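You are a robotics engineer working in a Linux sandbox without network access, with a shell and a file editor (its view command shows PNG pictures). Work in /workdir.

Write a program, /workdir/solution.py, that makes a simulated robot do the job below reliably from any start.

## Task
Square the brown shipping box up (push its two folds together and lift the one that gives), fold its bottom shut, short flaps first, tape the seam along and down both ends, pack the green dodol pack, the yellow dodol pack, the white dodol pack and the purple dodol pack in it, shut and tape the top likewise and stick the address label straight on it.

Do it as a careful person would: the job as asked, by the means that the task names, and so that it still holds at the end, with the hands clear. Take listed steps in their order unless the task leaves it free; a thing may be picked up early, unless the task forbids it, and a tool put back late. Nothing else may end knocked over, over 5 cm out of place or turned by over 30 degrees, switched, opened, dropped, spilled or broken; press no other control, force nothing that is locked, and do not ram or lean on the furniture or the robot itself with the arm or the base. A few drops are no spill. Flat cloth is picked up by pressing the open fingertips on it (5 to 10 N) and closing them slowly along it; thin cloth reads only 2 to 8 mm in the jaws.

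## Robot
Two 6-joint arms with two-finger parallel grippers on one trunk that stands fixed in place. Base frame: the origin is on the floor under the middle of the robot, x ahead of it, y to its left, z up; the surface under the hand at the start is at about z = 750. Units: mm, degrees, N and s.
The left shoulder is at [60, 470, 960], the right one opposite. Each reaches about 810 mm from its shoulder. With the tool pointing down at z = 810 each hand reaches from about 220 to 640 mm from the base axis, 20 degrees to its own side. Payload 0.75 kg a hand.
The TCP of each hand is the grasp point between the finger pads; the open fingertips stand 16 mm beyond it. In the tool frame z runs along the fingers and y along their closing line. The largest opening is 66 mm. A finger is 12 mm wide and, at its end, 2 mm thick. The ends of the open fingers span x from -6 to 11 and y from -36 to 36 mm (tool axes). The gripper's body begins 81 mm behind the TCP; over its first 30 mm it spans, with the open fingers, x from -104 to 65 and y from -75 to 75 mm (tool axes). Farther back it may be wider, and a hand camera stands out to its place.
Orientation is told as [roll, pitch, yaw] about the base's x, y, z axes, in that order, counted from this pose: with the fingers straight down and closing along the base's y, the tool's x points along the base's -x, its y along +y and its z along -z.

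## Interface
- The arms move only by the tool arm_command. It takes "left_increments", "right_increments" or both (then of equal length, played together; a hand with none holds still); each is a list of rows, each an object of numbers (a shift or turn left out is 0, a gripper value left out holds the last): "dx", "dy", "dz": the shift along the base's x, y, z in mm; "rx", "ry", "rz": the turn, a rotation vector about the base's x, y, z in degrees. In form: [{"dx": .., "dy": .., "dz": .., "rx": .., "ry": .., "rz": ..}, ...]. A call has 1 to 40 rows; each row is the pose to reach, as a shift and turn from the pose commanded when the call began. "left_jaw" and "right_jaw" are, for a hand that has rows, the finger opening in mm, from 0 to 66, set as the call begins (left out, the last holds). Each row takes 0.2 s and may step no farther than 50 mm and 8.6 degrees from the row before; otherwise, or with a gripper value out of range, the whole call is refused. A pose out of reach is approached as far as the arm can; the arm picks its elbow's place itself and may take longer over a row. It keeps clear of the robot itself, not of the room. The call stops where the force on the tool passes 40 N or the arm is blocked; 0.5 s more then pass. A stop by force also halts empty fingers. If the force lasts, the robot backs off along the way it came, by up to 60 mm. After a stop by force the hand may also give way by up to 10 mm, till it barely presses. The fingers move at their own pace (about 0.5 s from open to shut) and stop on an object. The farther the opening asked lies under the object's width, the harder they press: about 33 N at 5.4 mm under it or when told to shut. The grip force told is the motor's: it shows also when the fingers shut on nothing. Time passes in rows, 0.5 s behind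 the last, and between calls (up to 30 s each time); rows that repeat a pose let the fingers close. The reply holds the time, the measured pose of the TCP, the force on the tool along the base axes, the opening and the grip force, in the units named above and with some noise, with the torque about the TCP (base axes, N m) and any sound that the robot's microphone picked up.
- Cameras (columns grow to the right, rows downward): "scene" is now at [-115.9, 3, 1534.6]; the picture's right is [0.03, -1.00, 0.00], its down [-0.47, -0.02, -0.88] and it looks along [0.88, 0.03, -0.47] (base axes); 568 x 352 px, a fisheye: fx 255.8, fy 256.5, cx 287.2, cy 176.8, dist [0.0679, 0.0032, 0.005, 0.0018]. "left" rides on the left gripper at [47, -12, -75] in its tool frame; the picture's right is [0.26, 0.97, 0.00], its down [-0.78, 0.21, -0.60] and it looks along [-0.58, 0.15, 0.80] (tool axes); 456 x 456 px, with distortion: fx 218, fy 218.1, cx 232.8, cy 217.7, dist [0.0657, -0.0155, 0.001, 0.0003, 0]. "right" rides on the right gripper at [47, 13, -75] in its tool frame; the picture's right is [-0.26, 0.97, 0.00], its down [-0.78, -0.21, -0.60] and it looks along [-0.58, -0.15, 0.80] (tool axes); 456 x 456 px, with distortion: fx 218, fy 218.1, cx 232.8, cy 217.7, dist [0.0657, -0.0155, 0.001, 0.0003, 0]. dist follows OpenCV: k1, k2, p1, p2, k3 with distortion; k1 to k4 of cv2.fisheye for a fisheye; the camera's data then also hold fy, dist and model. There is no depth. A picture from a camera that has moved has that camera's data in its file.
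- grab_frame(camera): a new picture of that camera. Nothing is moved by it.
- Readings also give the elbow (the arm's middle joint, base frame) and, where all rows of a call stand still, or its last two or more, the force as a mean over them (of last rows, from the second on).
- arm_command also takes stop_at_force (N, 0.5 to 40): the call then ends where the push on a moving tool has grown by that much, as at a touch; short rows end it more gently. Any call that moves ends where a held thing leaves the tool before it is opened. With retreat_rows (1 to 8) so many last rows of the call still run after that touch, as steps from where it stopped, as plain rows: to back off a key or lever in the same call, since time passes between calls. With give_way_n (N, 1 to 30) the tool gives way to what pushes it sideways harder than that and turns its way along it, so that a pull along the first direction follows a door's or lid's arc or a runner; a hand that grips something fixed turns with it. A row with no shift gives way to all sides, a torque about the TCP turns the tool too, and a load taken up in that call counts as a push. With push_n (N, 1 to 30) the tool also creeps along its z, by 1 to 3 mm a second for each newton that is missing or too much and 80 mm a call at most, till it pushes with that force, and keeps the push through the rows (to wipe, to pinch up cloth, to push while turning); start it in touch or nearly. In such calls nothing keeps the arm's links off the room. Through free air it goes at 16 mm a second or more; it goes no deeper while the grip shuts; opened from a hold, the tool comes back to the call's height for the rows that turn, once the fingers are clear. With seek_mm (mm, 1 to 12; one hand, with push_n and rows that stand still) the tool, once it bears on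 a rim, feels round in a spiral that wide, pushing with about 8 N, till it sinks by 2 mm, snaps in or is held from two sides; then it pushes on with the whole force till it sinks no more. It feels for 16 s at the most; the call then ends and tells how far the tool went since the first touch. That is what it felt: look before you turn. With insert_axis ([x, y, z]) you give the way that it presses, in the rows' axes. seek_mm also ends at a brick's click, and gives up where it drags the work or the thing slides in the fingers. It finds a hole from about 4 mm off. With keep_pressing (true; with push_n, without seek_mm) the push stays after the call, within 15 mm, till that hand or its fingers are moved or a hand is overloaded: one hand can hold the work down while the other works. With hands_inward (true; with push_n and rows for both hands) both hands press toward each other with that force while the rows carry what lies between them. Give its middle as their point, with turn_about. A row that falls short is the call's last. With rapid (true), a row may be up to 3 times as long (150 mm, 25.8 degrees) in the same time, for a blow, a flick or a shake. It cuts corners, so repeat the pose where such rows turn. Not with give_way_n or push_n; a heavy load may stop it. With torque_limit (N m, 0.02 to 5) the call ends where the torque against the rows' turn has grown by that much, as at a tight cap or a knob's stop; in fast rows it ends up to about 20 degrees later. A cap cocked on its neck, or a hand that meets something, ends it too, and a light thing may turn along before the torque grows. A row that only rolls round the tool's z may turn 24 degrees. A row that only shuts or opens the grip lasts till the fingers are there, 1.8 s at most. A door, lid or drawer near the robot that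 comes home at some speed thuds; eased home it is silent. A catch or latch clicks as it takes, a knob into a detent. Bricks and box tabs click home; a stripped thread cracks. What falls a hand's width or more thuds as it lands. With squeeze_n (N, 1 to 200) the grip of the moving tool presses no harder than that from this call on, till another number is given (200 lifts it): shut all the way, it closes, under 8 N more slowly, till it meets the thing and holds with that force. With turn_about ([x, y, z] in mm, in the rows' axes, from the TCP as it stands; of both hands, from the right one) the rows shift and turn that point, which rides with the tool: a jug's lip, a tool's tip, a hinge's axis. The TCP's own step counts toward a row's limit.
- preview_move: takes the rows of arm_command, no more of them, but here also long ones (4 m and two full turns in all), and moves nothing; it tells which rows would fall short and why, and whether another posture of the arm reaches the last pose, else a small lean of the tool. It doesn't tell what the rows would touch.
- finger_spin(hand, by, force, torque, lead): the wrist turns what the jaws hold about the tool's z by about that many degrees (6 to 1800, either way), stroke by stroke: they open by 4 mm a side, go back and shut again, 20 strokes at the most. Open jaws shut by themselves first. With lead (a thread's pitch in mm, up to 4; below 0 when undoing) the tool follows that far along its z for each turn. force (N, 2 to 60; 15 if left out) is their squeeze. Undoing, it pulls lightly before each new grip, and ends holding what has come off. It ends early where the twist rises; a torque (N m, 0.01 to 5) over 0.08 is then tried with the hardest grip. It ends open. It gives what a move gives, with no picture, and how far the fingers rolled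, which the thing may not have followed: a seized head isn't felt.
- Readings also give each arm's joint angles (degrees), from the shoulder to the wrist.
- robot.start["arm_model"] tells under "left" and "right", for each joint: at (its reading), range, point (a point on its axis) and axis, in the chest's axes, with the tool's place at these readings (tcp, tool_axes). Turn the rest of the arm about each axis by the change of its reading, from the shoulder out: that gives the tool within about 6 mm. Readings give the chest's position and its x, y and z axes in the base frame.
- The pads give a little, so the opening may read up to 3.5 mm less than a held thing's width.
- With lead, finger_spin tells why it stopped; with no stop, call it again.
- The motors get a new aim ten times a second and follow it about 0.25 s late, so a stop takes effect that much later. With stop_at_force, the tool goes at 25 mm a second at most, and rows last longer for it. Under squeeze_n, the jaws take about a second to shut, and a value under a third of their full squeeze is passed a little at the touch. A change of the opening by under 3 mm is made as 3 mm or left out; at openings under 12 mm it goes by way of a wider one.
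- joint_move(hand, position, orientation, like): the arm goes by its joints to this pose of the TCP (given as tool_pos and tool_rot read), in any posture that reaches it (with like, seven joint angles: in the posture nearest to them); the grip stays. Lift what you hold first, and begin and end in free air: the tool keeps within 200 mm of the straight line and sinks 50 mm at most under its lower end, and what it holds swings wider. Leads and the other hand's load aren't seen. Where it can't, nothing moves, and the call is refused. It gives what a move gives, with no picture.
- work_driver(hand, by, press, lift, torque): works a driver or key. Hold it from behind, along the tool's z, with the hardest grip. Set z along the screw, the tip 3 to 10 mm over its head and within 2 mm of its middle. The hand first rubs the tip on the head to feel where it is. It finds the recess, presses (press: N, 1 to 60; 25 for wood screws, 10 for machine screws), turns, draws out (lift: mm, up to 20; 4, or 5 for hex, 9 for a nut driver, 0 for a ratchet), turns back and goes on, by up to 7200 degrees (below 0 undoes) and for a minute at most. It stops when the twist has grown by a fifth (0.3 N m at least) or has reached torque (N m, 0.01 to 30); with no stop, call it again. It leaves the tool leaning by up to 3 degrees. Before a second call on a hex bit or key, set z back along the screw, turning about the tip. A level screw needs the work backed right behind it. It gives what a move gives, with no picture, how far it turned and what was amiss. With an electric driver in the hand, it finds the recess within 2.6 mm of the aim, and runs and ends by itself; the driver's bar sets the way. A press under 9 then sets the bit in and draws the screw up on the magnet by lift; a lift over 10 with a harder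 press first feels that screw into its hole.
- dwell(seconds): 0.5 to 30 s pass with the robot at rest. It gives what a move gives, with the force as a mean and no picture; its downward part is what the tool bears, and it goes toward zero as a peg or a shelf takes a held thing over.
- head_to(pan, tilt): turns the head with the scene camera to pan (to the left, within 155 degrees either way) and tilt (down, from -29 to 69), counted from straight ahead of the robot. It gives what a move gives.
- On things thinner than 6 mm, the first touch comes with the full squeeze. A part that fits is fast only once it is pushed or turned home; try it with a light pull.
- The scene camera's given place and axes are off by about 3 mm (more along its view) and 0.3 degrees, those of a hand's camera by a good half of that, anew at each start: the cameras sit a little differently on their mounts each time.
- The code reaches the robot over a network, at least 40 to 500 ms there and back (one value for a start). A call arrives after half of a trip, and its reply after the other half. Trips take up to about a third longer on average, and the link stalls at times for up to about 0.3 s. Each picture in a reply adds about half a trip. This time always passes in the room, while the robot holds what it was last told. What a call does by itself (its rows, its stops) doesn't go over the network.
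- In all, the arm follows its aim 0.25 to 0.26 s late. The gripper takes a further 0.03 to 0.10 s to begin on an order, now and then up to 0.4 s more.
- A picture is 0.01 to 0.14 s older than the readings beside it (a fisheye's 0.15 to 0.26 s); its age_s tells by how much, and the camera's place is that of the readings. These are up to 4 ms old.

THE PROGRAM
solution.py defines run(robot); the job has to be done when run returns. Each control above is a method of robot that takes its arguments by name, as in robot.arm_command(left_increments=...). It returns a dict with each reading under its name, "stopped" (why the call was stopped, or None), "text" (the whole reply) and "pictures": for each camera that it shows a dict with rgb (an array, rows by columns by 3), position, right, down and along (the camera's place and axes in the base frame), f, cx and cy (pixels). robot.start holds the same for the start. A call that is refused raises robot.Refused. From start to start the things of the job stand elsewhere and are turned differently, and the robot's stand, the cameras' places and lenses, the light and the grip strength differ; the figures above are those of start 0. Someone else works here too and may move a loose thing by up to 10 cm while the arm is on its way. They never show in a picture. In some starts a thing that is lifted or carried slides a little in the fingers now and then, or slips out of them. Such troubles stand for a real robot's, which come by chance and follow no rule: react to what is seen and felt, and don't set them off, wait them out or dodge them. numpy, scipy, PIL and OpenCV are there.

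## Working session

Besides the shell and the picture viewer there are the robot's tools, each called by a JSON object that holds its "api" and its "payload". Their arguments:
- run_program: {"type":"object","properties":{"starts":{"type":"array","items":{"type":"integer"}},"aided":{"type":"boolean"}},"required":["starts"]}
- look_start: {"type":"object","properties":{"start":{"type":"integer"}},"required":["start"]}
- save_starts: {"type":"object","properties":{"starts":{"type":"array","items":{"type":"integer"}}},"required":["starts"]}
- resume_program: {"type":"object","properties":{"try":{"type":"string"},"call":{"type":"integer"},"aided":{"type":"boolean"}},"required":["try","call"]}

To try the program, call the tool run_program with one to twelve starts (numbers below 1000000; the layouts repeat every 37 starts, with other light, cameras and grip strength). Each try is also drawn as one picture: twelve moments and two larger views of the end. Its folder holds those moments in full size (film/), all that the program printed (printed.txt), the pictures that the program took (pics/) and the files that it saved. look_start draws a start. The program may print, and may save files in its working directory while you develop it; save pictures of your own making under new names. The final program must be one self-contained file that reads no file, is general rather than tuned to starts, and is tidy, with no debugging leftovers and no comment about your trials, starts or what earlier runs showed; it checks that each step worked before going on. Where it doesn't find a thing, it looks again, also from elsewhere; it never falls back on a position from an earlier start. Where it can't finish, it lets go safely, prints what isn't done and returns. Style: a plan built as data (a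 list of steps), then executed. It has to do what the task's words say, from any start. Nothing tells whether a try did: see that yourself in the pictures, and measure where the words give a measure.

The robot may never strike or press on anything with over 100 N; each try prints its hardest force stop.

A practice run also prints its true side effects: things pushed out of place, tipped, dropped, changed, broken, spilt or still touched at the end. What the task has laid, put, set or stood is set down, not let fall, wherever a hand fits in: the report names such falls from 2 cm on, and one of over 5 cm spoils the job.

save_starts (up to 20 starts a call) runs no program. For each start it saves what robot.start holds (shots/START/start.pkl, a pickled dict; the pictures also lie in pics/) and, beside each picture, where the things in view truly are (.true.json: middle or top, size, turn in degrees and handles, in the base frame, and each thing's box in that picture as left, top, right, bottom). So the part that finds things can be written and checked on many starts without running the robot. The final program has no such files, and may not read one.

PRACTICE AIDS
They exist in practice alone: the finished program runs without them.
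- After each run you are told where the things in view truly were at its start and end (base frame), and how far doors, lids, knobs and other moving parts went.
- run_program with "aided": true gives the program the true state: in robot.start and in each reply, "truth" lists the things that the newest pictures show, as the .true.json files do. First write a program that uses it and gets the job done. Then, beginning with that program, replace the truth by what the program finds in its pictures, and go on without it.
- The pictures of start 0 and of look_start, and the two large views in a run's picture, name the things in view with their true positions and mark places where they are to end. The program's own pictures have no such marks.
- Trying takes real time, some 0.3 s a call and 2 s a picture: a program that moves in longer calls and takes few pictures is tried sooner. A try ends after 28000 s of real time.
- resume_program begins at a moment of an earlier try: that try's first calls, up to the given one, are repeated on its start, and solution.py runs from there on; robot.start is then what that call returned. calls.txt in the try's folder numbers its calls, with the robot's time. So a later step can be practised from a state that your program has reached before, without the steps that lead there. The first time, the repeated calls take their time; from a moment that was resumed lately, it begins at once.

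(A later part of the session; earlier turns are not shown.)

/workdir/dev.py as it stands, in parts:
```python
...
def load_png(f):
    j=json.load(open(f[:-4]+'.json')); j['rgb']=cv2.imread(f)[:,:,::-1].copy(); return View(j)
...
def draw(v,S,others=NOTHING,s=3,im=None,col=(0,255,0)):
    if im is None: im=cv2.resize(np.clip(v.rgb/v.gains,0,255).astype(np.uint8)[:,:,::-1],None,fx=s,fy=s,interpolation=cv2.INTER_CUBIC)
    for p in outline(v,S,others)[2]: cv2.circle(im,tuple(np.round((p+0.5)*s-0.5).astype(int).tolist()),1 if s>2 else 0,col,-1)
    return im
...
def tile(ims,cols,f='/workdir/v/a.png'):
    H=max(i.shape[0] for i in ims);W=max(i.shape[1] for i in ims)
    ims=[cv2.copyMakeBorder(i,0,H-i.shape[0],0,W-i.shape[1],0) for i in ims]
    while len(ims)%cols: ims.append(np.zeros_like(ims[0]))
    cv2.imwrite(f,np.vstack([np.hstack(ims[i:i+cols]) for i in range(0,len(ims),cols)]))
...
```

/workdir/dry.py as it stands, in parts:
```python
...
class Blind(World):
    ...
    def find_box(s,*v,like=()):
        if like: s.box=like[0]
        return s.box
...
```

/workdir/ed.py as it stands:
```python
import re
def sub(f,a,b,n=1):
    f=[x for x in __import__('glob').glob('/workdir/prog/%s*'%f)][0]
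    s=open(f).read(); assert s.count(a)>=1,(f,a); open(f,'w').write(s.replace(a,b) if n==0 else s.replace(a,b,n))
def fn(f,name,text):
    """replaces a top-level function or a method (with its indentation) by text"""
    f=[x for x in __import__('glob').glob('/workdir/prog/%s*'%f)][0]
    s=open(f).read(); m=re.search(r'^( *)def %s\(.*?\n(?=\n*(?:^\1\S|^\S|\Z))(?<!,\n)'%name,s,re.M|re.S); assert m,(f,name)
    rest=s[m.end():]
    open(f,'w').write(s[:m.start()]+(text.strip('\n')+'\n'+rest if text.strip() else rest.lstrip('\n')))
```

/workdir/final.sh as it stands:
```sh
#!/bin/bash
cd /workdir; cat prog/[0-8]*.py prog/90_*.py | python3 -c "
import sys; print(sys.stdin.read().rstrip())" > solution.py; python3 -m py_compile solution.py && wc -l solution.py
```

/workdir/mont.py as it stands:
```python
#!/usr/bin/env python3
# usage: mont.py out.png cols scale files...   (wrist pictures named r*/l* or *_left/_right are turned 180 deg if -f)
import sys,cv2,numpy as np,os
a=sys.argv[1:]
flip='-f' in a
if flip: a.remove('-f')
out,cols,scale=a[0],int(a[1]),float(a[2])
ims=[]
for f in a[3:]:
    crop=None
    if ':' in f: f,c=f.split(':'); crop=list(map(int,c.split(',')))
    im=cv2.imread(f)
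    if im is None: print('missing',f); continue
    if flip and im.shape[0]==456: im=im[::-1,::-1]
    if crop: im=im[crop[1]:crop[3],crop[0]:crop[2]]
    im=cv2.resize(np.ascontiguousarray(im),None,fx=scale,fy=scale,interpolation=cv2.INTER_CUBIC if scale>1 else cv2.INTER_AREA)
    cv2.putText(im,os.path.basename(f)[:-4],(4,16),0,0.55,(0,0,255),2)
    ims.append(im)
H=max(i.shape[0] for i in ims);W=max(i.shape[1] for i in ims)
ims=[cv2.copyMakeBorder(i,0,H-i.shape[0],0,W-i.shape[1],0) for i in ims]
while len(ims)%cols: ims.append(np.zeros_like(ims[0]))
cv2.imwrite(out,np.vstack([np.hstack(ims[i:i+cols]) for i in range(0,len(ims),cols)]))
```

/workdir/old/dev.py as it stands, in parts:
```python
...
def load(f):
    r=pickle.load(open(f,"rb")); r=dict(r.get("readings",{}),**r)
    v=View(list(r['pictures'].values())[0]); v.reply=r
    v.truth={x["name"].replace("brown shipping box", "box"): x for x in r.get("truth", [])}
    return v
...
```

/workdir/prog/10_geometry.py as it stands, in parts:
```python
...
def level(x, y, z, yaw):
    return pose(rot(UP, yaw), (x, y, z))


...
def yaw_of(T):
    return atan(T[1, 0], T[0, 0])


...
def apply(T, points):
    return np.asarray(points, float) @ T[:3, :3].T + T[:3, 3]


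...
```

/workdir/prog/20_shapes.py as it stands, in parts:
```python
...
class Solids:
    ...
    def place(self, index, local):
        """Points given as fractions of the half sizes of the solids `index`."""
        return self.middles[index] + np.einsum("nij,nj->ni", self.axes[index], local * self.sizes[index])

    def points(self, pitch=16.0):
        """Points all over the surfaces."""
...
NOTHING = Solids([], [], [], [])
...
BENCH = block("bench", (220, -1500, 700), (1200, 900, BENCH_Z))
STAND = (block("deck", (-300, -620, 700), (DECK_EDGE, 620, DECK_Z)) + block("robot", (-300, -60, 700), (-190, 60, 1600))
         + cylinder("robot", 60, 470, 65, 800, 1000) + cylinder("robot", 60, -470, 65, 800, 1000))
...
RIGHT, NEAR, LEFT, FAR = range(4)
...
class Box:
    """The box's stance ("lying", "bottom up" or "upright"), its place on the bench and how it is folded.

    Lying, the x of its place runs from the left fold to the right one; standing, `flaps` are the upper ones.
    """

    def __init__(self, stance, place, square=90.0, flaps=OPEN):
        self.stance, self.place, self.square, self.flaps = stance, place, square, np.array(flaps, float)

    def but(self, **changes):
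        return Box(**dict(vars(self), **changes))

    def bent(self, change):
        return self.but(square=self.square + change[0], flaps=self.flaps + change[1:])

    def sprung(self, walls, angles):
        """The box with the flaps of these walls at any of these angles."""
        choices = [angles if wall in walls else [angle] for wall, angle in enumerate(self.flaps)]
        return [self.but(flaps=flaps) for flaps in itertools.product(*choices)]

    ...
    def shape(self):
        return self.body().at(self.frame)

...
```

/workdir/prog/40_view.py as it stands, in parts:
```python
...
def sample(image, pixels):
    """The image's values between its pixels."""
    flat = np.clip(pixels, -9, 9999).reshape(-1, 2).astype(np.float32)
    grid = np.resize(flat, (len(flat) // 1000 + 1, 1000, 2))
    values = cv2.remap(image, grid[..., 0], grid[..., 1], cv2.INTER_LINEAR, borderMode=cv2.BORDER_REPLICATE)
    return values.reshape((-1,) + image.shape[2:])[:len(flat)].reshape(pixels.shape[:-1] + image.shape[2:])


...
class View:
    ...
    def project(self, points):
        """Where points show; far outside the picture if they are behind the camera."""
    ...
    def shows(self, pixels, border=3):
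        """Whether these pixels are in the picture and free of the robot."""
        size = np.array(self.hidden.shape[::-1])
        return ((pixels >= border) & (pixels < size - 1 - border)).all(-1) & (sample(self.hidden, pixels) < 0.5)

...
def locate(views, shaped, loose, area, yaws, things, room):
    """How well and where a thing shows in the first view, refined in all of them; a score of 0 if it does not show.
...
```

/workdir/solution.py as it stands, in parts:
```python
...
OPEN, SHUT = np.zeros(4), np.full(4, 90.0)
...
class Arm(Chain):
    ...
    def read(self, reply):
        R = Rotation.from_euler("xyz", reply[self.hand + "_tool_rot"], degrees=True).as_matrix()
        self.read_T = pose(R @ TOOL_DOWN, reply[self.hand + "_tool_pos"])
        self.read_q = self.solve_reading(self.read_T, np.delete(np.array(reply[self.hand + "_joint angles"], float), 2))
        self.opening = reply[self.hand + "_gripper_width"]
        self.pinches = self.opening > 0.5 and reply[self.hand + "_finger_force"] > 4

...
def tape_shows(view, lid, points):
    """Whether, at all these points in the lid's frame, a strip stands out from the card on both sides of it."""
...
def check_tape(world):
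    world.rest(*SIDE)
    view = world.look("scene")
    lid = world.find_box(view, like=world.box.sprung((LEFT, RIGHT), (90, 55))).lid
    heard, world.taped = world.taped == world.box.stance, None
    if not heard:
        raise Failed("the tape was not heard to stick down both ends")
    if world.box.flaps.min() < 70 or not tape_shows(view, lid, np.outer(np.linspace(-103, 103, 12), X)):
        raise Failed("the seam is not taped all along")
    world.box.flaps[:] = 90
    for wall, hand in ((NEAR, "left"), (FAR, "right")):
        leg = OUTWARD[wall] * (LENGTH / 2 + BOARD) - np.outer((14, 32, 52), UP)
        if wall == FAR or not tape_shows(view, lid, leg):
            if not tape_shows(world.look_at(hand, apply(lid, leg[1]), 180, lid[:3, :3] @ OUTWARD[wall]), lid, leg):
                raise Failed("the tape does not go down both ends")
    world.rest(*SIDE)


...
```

View /workdir/v/far.png

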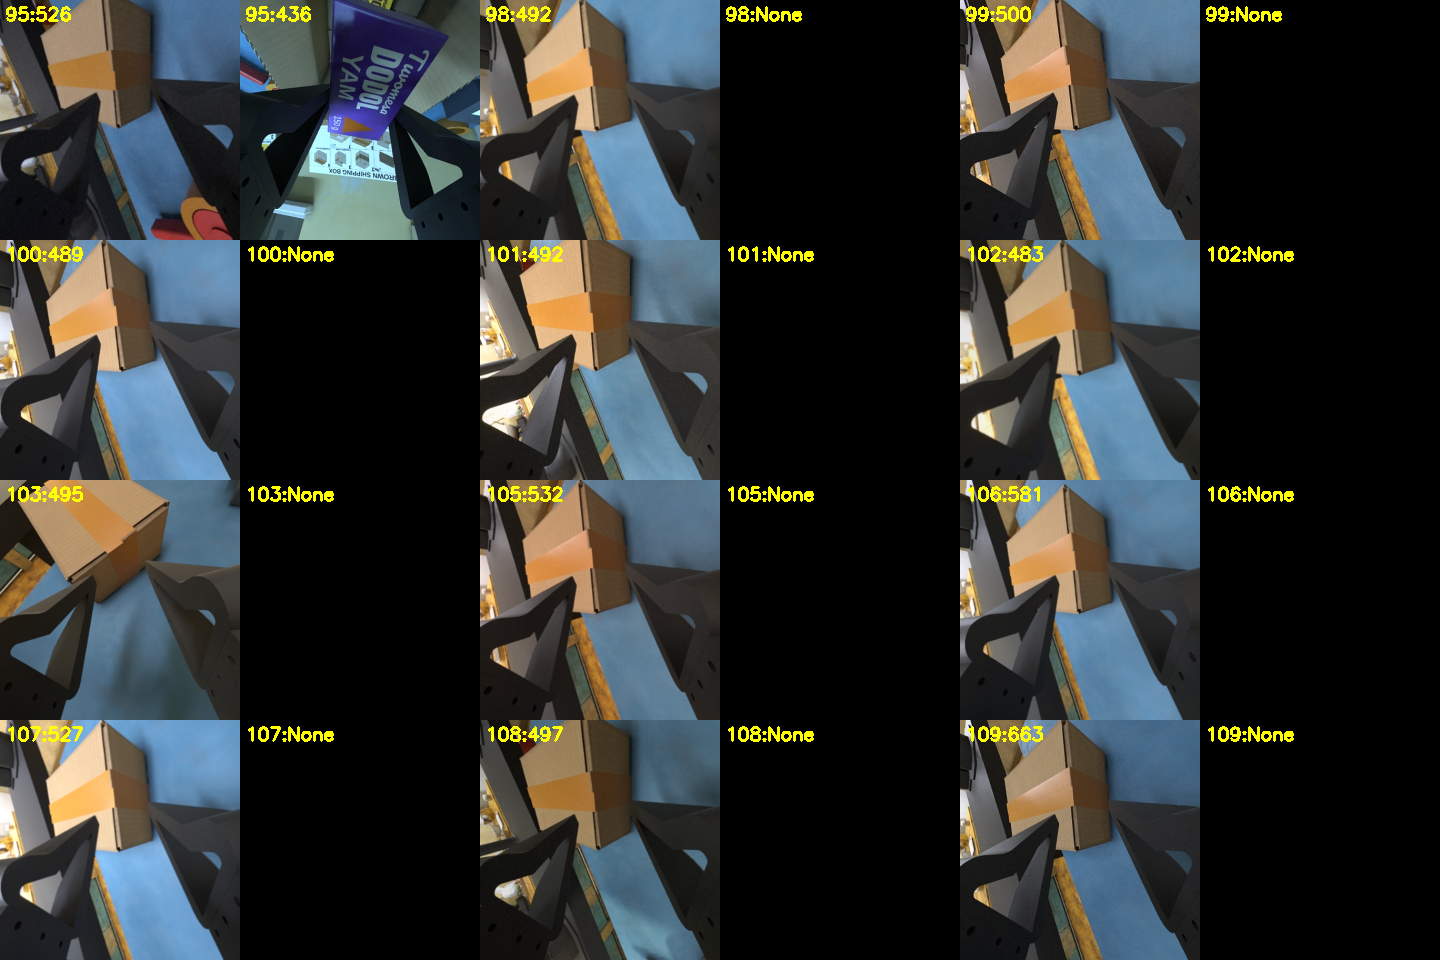

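View /workdir/v/inside.png

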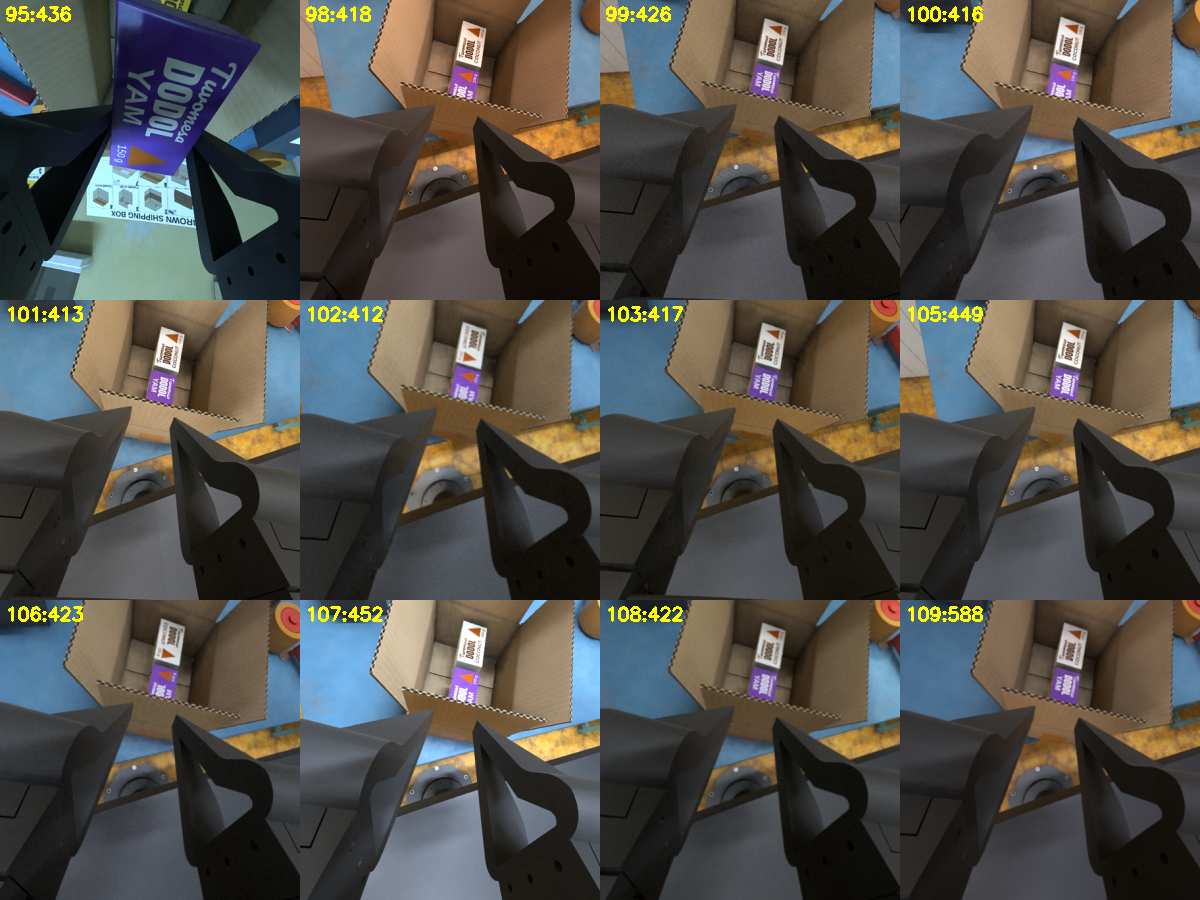

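```bash
cd /workdir && P=runs/123_start109/pics; ls runs/123_start95/pics | grep "^44.*png"; python3 mont.py v/m.png 3 3.2 $(for n in 326 394 460; do echo $P/${n}_scene.png:190,130,330,250; done); python3 mont.py v/m2.png 2 1 $P/462_right.png $(ls runs/123_start95/pics/44*_left.png | head -1); python3 mont.py v/m3.png 1 1 v/m.png v/m2.png
```

```text
443_left.png
447_left.png
448_right.png
449_scene.png
```

View /workdir/v/m3.png

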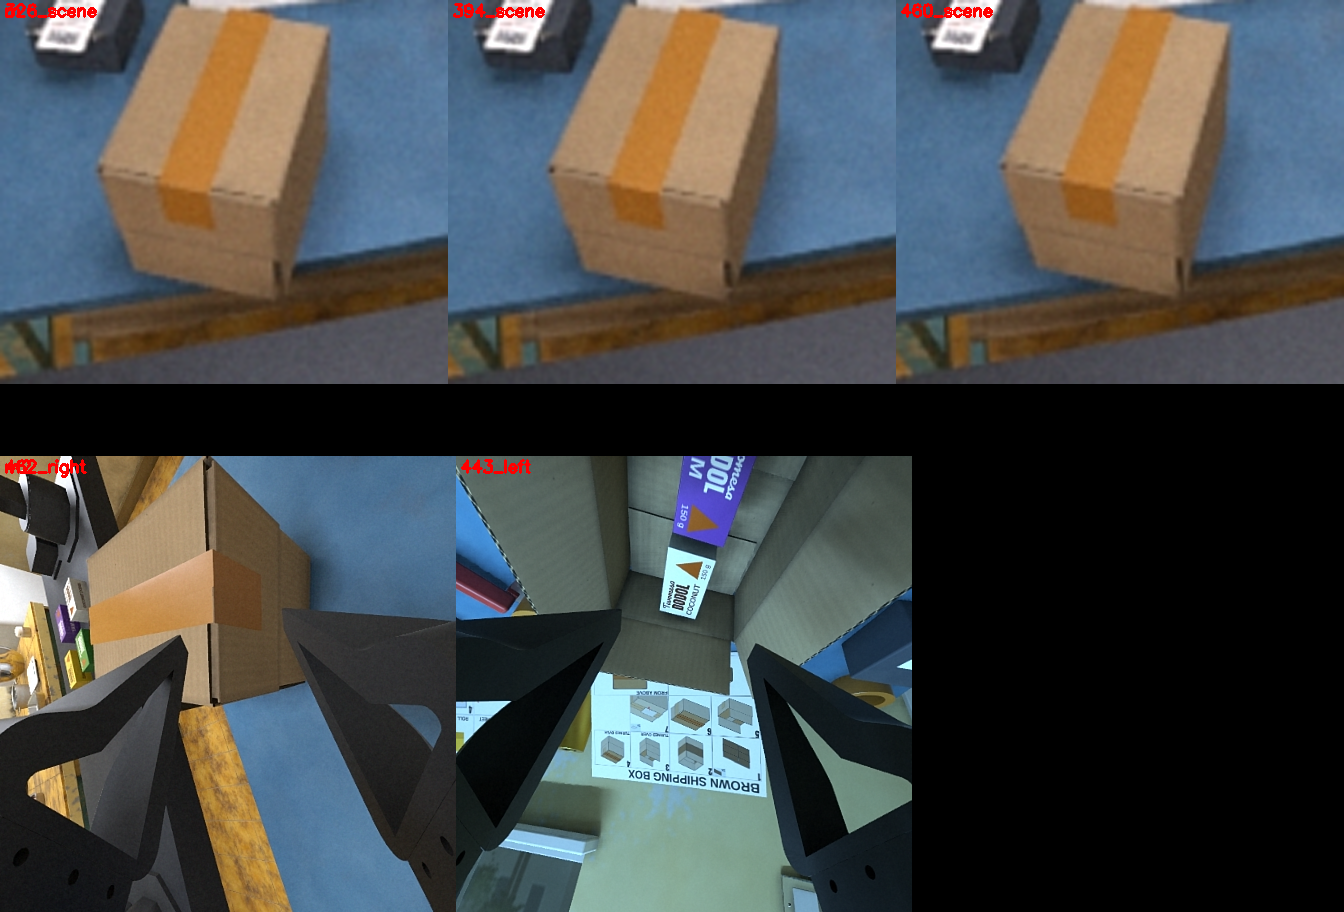

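```bash
cd /workdir && grep -n "def sprung" -A12 prog/20_shapes.py; grep -n "def looseness" -B1 -A22 prog/20_shapes.py; cat > t15.py <<'EOF'
from dev import *
def contrast(view, lid, points):
    across = np.add.outer((0, -40, 40), range(-6, 7, 2))[..., None] * Y
    pixels = view.project(apply(lid, points[:, None, None] + across))
    colours = np.ma.array(np.log(sample(view.rgb, pixels) + 5), mask=np.repeat(~view.shows(pixels)[..., None], 3, -1))
    strip, *flanks = np.moveaxis(np.ma.median(colours, axis=2), 1, 0)
    change = np.ma.array([strip - flank for flank in flanks])
    return (((change - 0.6 * change.mean(-1, keepdims=True)) ** 2).sum(-1).min(0) ** 0.5).filled(0)
np.set_printoptions(precision=2)
ims=[]
for n in (326,394,460):
    v=load_png(f'runs/123_start109/pics/{n}_scene.png')
    box=Box('bottom up',level(385,-40,750,-26)); box.flaps[:]=90
    for b in box.sprung((LEFT,RIGHT),(90,55)):
        s,T,ch=locate([v],lambda c:b.bent(c).shape(),b.looseness,(b.place[:3,3],130.),np.arange(-45,46,9)-26,NOTHING,STAND+BENCH)
        if T is None: print(n,b.flaps,'none'); continue
        f=b.bent(ch).but(place=T)
        print(n,b.flaps,'%.2f'%s,T[:2,3],round(yaw_of(T),1),f.flaps,round(f.square,1),contrast(v,f.lid,np.outer(np.linspace(-103,103,12),X)))
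        ims.append(draw(v,f.shape(),STAND+BENCH,s=4)[130*4:260*4,190*4:330*4])
tile(ims,3)
EOF
python3 t15.py
```

```text
160:    def sprung(self, walls, angles):
161-        """The box with the flaps of these walls at any of these angles."""
162-        choices = [angles if wall in walls else [angle] for wall, angle in enumerate(self.flaps)]
163-        return [self.but(flaps=flaps) for flaps in itertools.product(*choices)]
164-
165-    @property
166-    def looseness(self):
167-        """How far the walls and the upper flaps may have moved unseen."""
168-        walls = self.stance != "upright" and self.square > 5 and self.flaps.min() < 70
169-        return 0.01 + np.r_[5 * walls, 8 * (self.flaps < 70) * (self.stance != "lying")]
170-
171-    @property
172-    def frame(self):
165-    @property
166:    def looseness(self):
167-        """How far the walls and the upper flaps may have moved unseen."""
168-        walls = self.stance != "upright" and self.square > 5 and self.flaps.min() < 70
169-        return 0.01 + np.r_[5 * walls, 8 * (self.flaps < 70) * (self.stance != "lying")]
170-
171-    @property
172-    def frame(self):
173-        """Its middle in the frame of its place."""
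174-        if self.stance == "lying":
175-            return pose(np.column_stack([-X, UP, Y]), UP * (BOARD + WIDTH / 2 * sin(self.square)))
176-        return pose(None, UP * (HALF_HEIGHT[0] + (FLAP if self.stance == "bottom up" else 2)))
177-
178-    @property
179-    def middle(self):
180-        return self.place @ self.frame
181-
182-    @property
183-    def lid(self):
184-        """The middle of the upper face, once that is shut."""
185-        return raised(self.middle, HALF_HEIGHT[0] + BOARD)
186-
187-    def body(self):
188-        return box_solids(self.square, SHUT if self.stance == "upright" else OPEN, self.flaps)
326 [90. 90. 90. 90.] 1.80 [389.26 -38.18] -24.2 [90. 90. 90. 90.] 90.0 [0.57 0.55 0.54 0.6  0.59 0.58 0.59 0.57 0.57 0.58 0.62 0.6 ]
326 [90. 90. 55. 90.] 1.77 [389.04 -37.99] -24.4 [90.  90.  54.2 90. ] 90.7 [0.57 0.55 0.55 0.6  0.59 0.58 0.59 0.57 0.57 0.58 0.63 0.6 ]
326 [55. 90. 90. 90.] 1.72 [387.05 -37.23] -24.5 [78.15 90.   90.   90.  ] 92.2 [0.55 0.56 0.56 0.6  0.59 0.58 0.59 0.57 0.57 0.57 0.63 0.62]
326 [55. 90. 55. 90.] 1.71 [387.37 -37.24] -24.5 [79.15 90.   53.2  90.  ] 92.1 [0.56 0.56 0.56 0.6  0.59 0.58 0.59 0.57 0.57 0.57 0.63 0.63]
394 [90. 90. 90. 90.] 1.82 [389.13 -40.39] -23.9 [90. 90. 90. 90.] 90.0 [0.58 0.59 0.58 0.58 0.59 0.59 0.59 0.57 0.59 0.58 0.6  0.62]
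394 [90. 90. 55. 90.] 1.79 [388.57 -40.18] -24.1 [90.   90.   57.59 90.  ] 90.7 [0.58 0.59 0.58 0.58 0.59 0.59 0.59 0.57 0.59 0.58 0.6  0.64]
394 [55. 90. 90. 90.] 1.72 [386.76 -39.33] -24.4 [77.73 90.   90.   90.  ] 92.5 [0.56 0.59 0.59 0.58 0.59 0.59 0.58 0.57 0.59 0.58 0.59 0.65]
394 [55. 90. 55. 90.] 1.69 [386.69 -39.45] -24.3 [78.19 90.   56.58 90.  ] 92.4 [0.56 0.59 0.58 0.58 0.59 0.59 0.58 0.57 0.59 0.58 0.59 0.65]
460 [90. 90. 90. 90.] 1.81 [392.39 -44.1 ] -23.6 [90. 90. 90. 90.] 90.0 [0.56 0.57 0.58 0.56 0.58 0.59 0.54 0.64 0.6  0.6  0.61 0.59]
460 [90. 90. 55. 90.] 1.76 [391.79 -43.84] -23.9 [90.   90.   58.14 90.  ] 91.2 [0.56 0.56 0.58 0.57 0.58 0.59 0.54 0.63 0.6  0.6  0.61 0.62]
460 [55. 90. 90. 90.] 1.70 [389.12 -42.52] -24.3 [66.09 90.   90.   90.  ] 94.1 [0.55 0.55 0.59 0.57 0.59 0.59 0.55 0.61 0.6  0.61 0.62 0.61]
460 [55. 90. 55. 90.] 1.70 [388.56 -42.52] -24.2 [66.18 90.   56.29 90.  ] 94.0 [0.54 0.55 0.59 0.57 0.58 0.59 0.56 0.61 0.6  0.61 0.62 0.61]
```

```bash
cd /workdir && grep -l "seam is not taped" runs/*/printed.txt | tr '\n' ' '; echo; cat runs/1{17,19,20,21,23}_*/printed.txt | sed 's/in row [0-9]*//; s/at [0-9]* N.*//; s/; the commanded.*//' | sort | uniq -c | sort -rn | cut -c1-200; grep -n "LEFT, NEAR\|NEAR, \|= range(4)" prog/20_shapes.py | head -3
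```

```text
runs/080_start20/printed.txt runs/088_start14/printed.txt runs/100_start33/printed.txt runs/123_start109/printed.txt 
     51 The box is packed, taped and labelled.
     10 Trying to put the packs aside: a move was stopped: stopped  (left hand): the held thing left the tool
      8 Trying to stand the box bottom up: the right hand has no room or no reach at the box.
      7 Trying to shut and tape the top: the right hand has no room or no reach at the gun.
      4 Trying to square the box up: a move was stopped: stopped  (right hand): the force on the tool passed its limit 
      4 Trying to shut and tape the bottom: a move was stopped: stopped  (right hand): the held thing left the tool
      4 Trying to pack the white pack: the white pack is not square between the fingers.
      3 Trying to square the box up: a move was stopped: stopped  (left hand): the force on the tool passed its limit 
      2 Trying to shut and tape the top: a move was stopped: stopped  (right hand): the held thing left the tool
      2 Trying to shut and tape the bottom: the seam is not taped all along.
      2 Trying to pack the white pack: cannot get the fingers round the white pack.
      2 Trying to measure the arms' errors: the left hand did not get to its place.
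      1 Trying to shut and tape the top: the tape was not heard to stick down both ends.
      1 Trying to pack the white pack: the white pack is not in its place in the box.
      1 Trying to pack the white pack: cannot keep track of the white.
      1 Not done: stand the box bottom up; fold the bottom's short flaps; shut and tape the bottom; turn the box over; open the top wide; pack the green pack; pack the yellow pack; pack the white pack
      1 Not done: shut and tape the top; lay the label on the lid; press the label down
      1 Not done: pack the white pack; pack the purple pack; shut and tape the top; lay the label on the lid; press the label down
123:RIGHT, NEAR, LEFT, FAR = range(4)
```

```bash
cd /workdir && for r in 080_start20 088_start14 100_start33; do echo $r; grep -a -A1 "seam is not taped" runs/$r/printed.txt | cut -c1-330; done
```

```text
080_start20
FAILED 166 the seam is not taped all along ['check_tape'] 
    box u 376 -42 -25 sq 90 [80 90 90 90]
088_start14
6@265 rrrrrrrrrrrrrrrrrS; FAILED 13@448 the seam is not taped all along check_tape rrrrrrrrSrrrrrrS
    box u 378 -45 -30 sq 90 [78 90 90 90]
100_start33
[y16 T-1 b0,3][y-27 T-19 b1,4]FAILED 6@280 the seam is not taped all along check_tape rrrrrrrrrrSrrrS
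    box b 401 -54 -23 sq 90 [90 90 90 90]
[y16 T-3 b0,2][y-16 T-18 b-0,1]FAILED 6@349 the seam is not taped all along check_tape rrrrrrrrrrrSrrS
    box b 415 -66 -20 sq 90 [90 90 90 90]
```

```bash
cd /workdir && sed -n 140,160p prog/20_shapes.py; cat > t15.py <<'EOF'
from dev import *
np.set_printoptions(precision=2)
part=int(sys.argv[1]); rows=[]
for d in sorted(glob.glob('runs/12[03]_start*'))[part::2]:
    last=None; k=0
    for j in sorted(glob.glob(d+'/pics/*.json')):
        m=json.load(open(j)); name=j.split('/')[-1]; n=int(name.split('_')[0])
        if 'scene' in name: last=(n,j)
        if 'right' in name and m['along'][0]<-0.15 and n>250 and m['position'][0]>480 and m['position'][2]<1020 and n-last[0]<5 and k<2:
            v=load_png(last[1][:-4]+'png'); box=Box('upright' if k else 'bottom up',level(385,-40,750,-26)); box.flaps[:]=90; k+=1; sc=[]
            for b in box.sprung((LEFT,RIGHT),(90,55)):
                s,T,ch=locate([v],lambda c:b.bent(c).shape(),b.looseness,(b.place[:3,3],130.),np.arange(-45,46,9)-26,NOTHING,STAND+BENCH)
                sc.append(s)
            rows.append(sc[0]-np.array(sc[1:]))
rows=np.array(rows); print(len(rows),'min',rows.min(0),'median',np.median(rows,0), np.sort(rows,0)[:3].T)
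EOF
python3 t15.py 0 & python3 t15.py 1; wait
```

```text
        axes.append(np.stack([lengthwise, out, face], -1))
        sizes.append(np.c_[half - SLOT, np.full(4, FLAP / 2), thin])
    return Solids(np.concatenate(middles), np.concatenate(axes), np.concatenate(sizes), ["card"] * 12)


class Box:
    """The box's stance ("lying", "bottom up" or "upright"), its place on the bench and how it is folded.

    Lying, the x of its place runs from the left fold to the right one; standing, `flaps` are the upper ones.
    """

    def __init__(self, stance, place, square=90.0, flaps=OPEN):
        self.stance, self.place, self.square, self.flaps = stance, place, square, np.array(flaps, float)

    def but(self, **changes):
        return Box(**dict(vars(self), **changes))

    def bent(self, change):
        return self.but(square=self.square + change[0], flaps=self.flaps + change[1:])

    def sprung(self, walls, angles):
11 min [0. 0. 0.] median [0. 0. 0.] [[0. 0. 0.]
 [0. 0. 0.]
 [0. 0. 0.]]
12 min [0. 0. 0.] median [0. 0. 0.] [[0. 0. 0.]
 [0. 0. 0.]
 [0. 0. 0.]]
```

```bash
cd /workdir && sed -i "s/m\['position'\]\[2\]<1020 and n-last\[0\]<5 and k<2/m['position'][2]<1120 and n-last[0]<5/; s/'upright' if k else 'bottom up'/'upright' if m['position'][2]<1020 else 'bottom up'/; s/rows.append(sc\[0\]-np.array(sc\[1:\]))/rows.append(sc[0]-np.array(sc[1:])) if sc[0] else print(j,'none')/" t15.py && (python3 t15.py 0 & python3 t15.py 1; wait)
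```

```text
23 min [-0.02 -0.06 -0.04] median [0.04 0.   0.04] [[-0.02 -0.01 -0.  ]
 [-0.06 -0.05 -0.05]
 [-0.04 -0.03 -0.02]]
24 min [-0.03 -0.05 -0.08] median [0.05 0.01 0.04] [[-0.03 -0.    0.02]
 [-0.05 -0.04 -0.03]
 [-0.08 -0.04 -0.03]]
```

```bash
cd /workdir && sed -i "s/box.sprung((LEFT,RIGHT),(90,55))/box.sprung((RIGHT,),(90,55,45,35))/; s/sc.append(s)/sc.append(s); an.append(0 if T is None else b.bent(ch).flaps[RIGHT])/; s/k+=1; sc=\[\]/k+=1; sc=[]; an=[]/; s/rows.append(sc\[0\]-np.array(sc\[1:\]))/rows.append(np.r_[sc[0]-np.array(sc[1:]),[a if s>sc[0]-0.03 else 90 for s,a in zip(sc[1:],an[1:])]])/" t15.py && (python3 t15.py 0 & python3 t15.py 1; wait)
```

```text
23 min [-0.06 -0.04 -0.03 76.23 75.04 70.08] median [ 0.    0.02  0.05 80.52 80.91 90.  ] [[-0.06 -0.05 -0.05]
 [-0.04 -0.04 -0.03]
 [-0.03 -0.02 -0.  ]
 [76.23 76.83 77.69]
 [75.04 75.23 75.52]
 [70.08 72.14 73.34]]
24 min [-0.05 -0.03 -0.01 74.6  73.54 71.88] median [ 0.01  0.03  0.06 83.03 83.56 90.  ] [[-0.05 -0.04 -0.03]
 [-0.03 -0.02 -0.02]
 [-0.01 -0.    0.  ]
 [74.6  77.31 78.46]
 [73.54 75.77 77.14]
 [71.88 73.65 76.13]]
```

```bash
cd /workdir && cat > e6.py <<'EOF'
from ed import *
sub('80', '''    lid = world.find_box(view, like=world.box.sprung((LEFT, RIGHT), (90, 55))).lid
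''', '''    # From the head, only the right flap stands out against the bench if it has sprung up.
    lid = world.find_box(view, like=world.box.but(flaps=SHUT).sprung((RIGHT,), (90, 55))).lid
''')
sub('80', '''    if world.box.flaps.min() < 70 or not tape_shows(''', '''    if world.box.flaps[RIGHT] < 65 or not tape_shows(''')
EOF
PYTHONPATH=. python3 e6.py; grep -n "^OPEN\|SHUT =" prog/*.py; cat prog/00_head.py; ./final.sh; grep -n -i "start [0-9]\|trial\|debug\|earlier\|run [0-9]\|truth\|pickle\|open(" solution.py; awk 'length>120' solution.py | wc -l; python3 - <<'EOF'
import ast,re,collections
src=open('/workdir/solution.py').read(); t=ast.parse(src)
names=[n.name for n in ast.walk(t) if isinstance(n,(ast.FunctionDef,ast.ClassDef))]+[x.id for n in t.body if isinstance(n,ast.Assign) for g in n.targets for x in ast.walk(g) if isinstance(x,ast.Name)]
print([n for n in set(names) if len(re.findall(r'\b%s\b'%n,src))<2])
EOF
python3 dry.py 35 7
```

```text
prog/20_shapes.py:125:OPEN, SHUT = np.zeros(4), np.full(4, 90.0)
"""Squares a flat shipping box up, shuts and tapes its bottom, packs it, shuts and tapes its top and labels it."""

import contextlib
import functools
import itertools
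import math
import re

import cv2
import numpy as np
from scipy.spatial.transform import Rotation


class Failed(Exception):
    """A step did not work."""


2696 solution.py
0
['__add__']
35 st 385,-40 l:g l:y l:w l:p R 453,-133,-81>420,-120,-81 sq 420,-120,-81 label left 0 +1 t1249 cpu9
7 st 385,-40 l:g l:y l:w slide purple 562,144,77>507,144,77 l:p R 430,-160,-77>405,-60,-77 sq 405,-60,-77 label left 0 +1 t1257 cpu12
```

```bash
cd /workdir && cp solution.py old/final124.py && cp -r prog old/prog124
```

```text
(no output)
```

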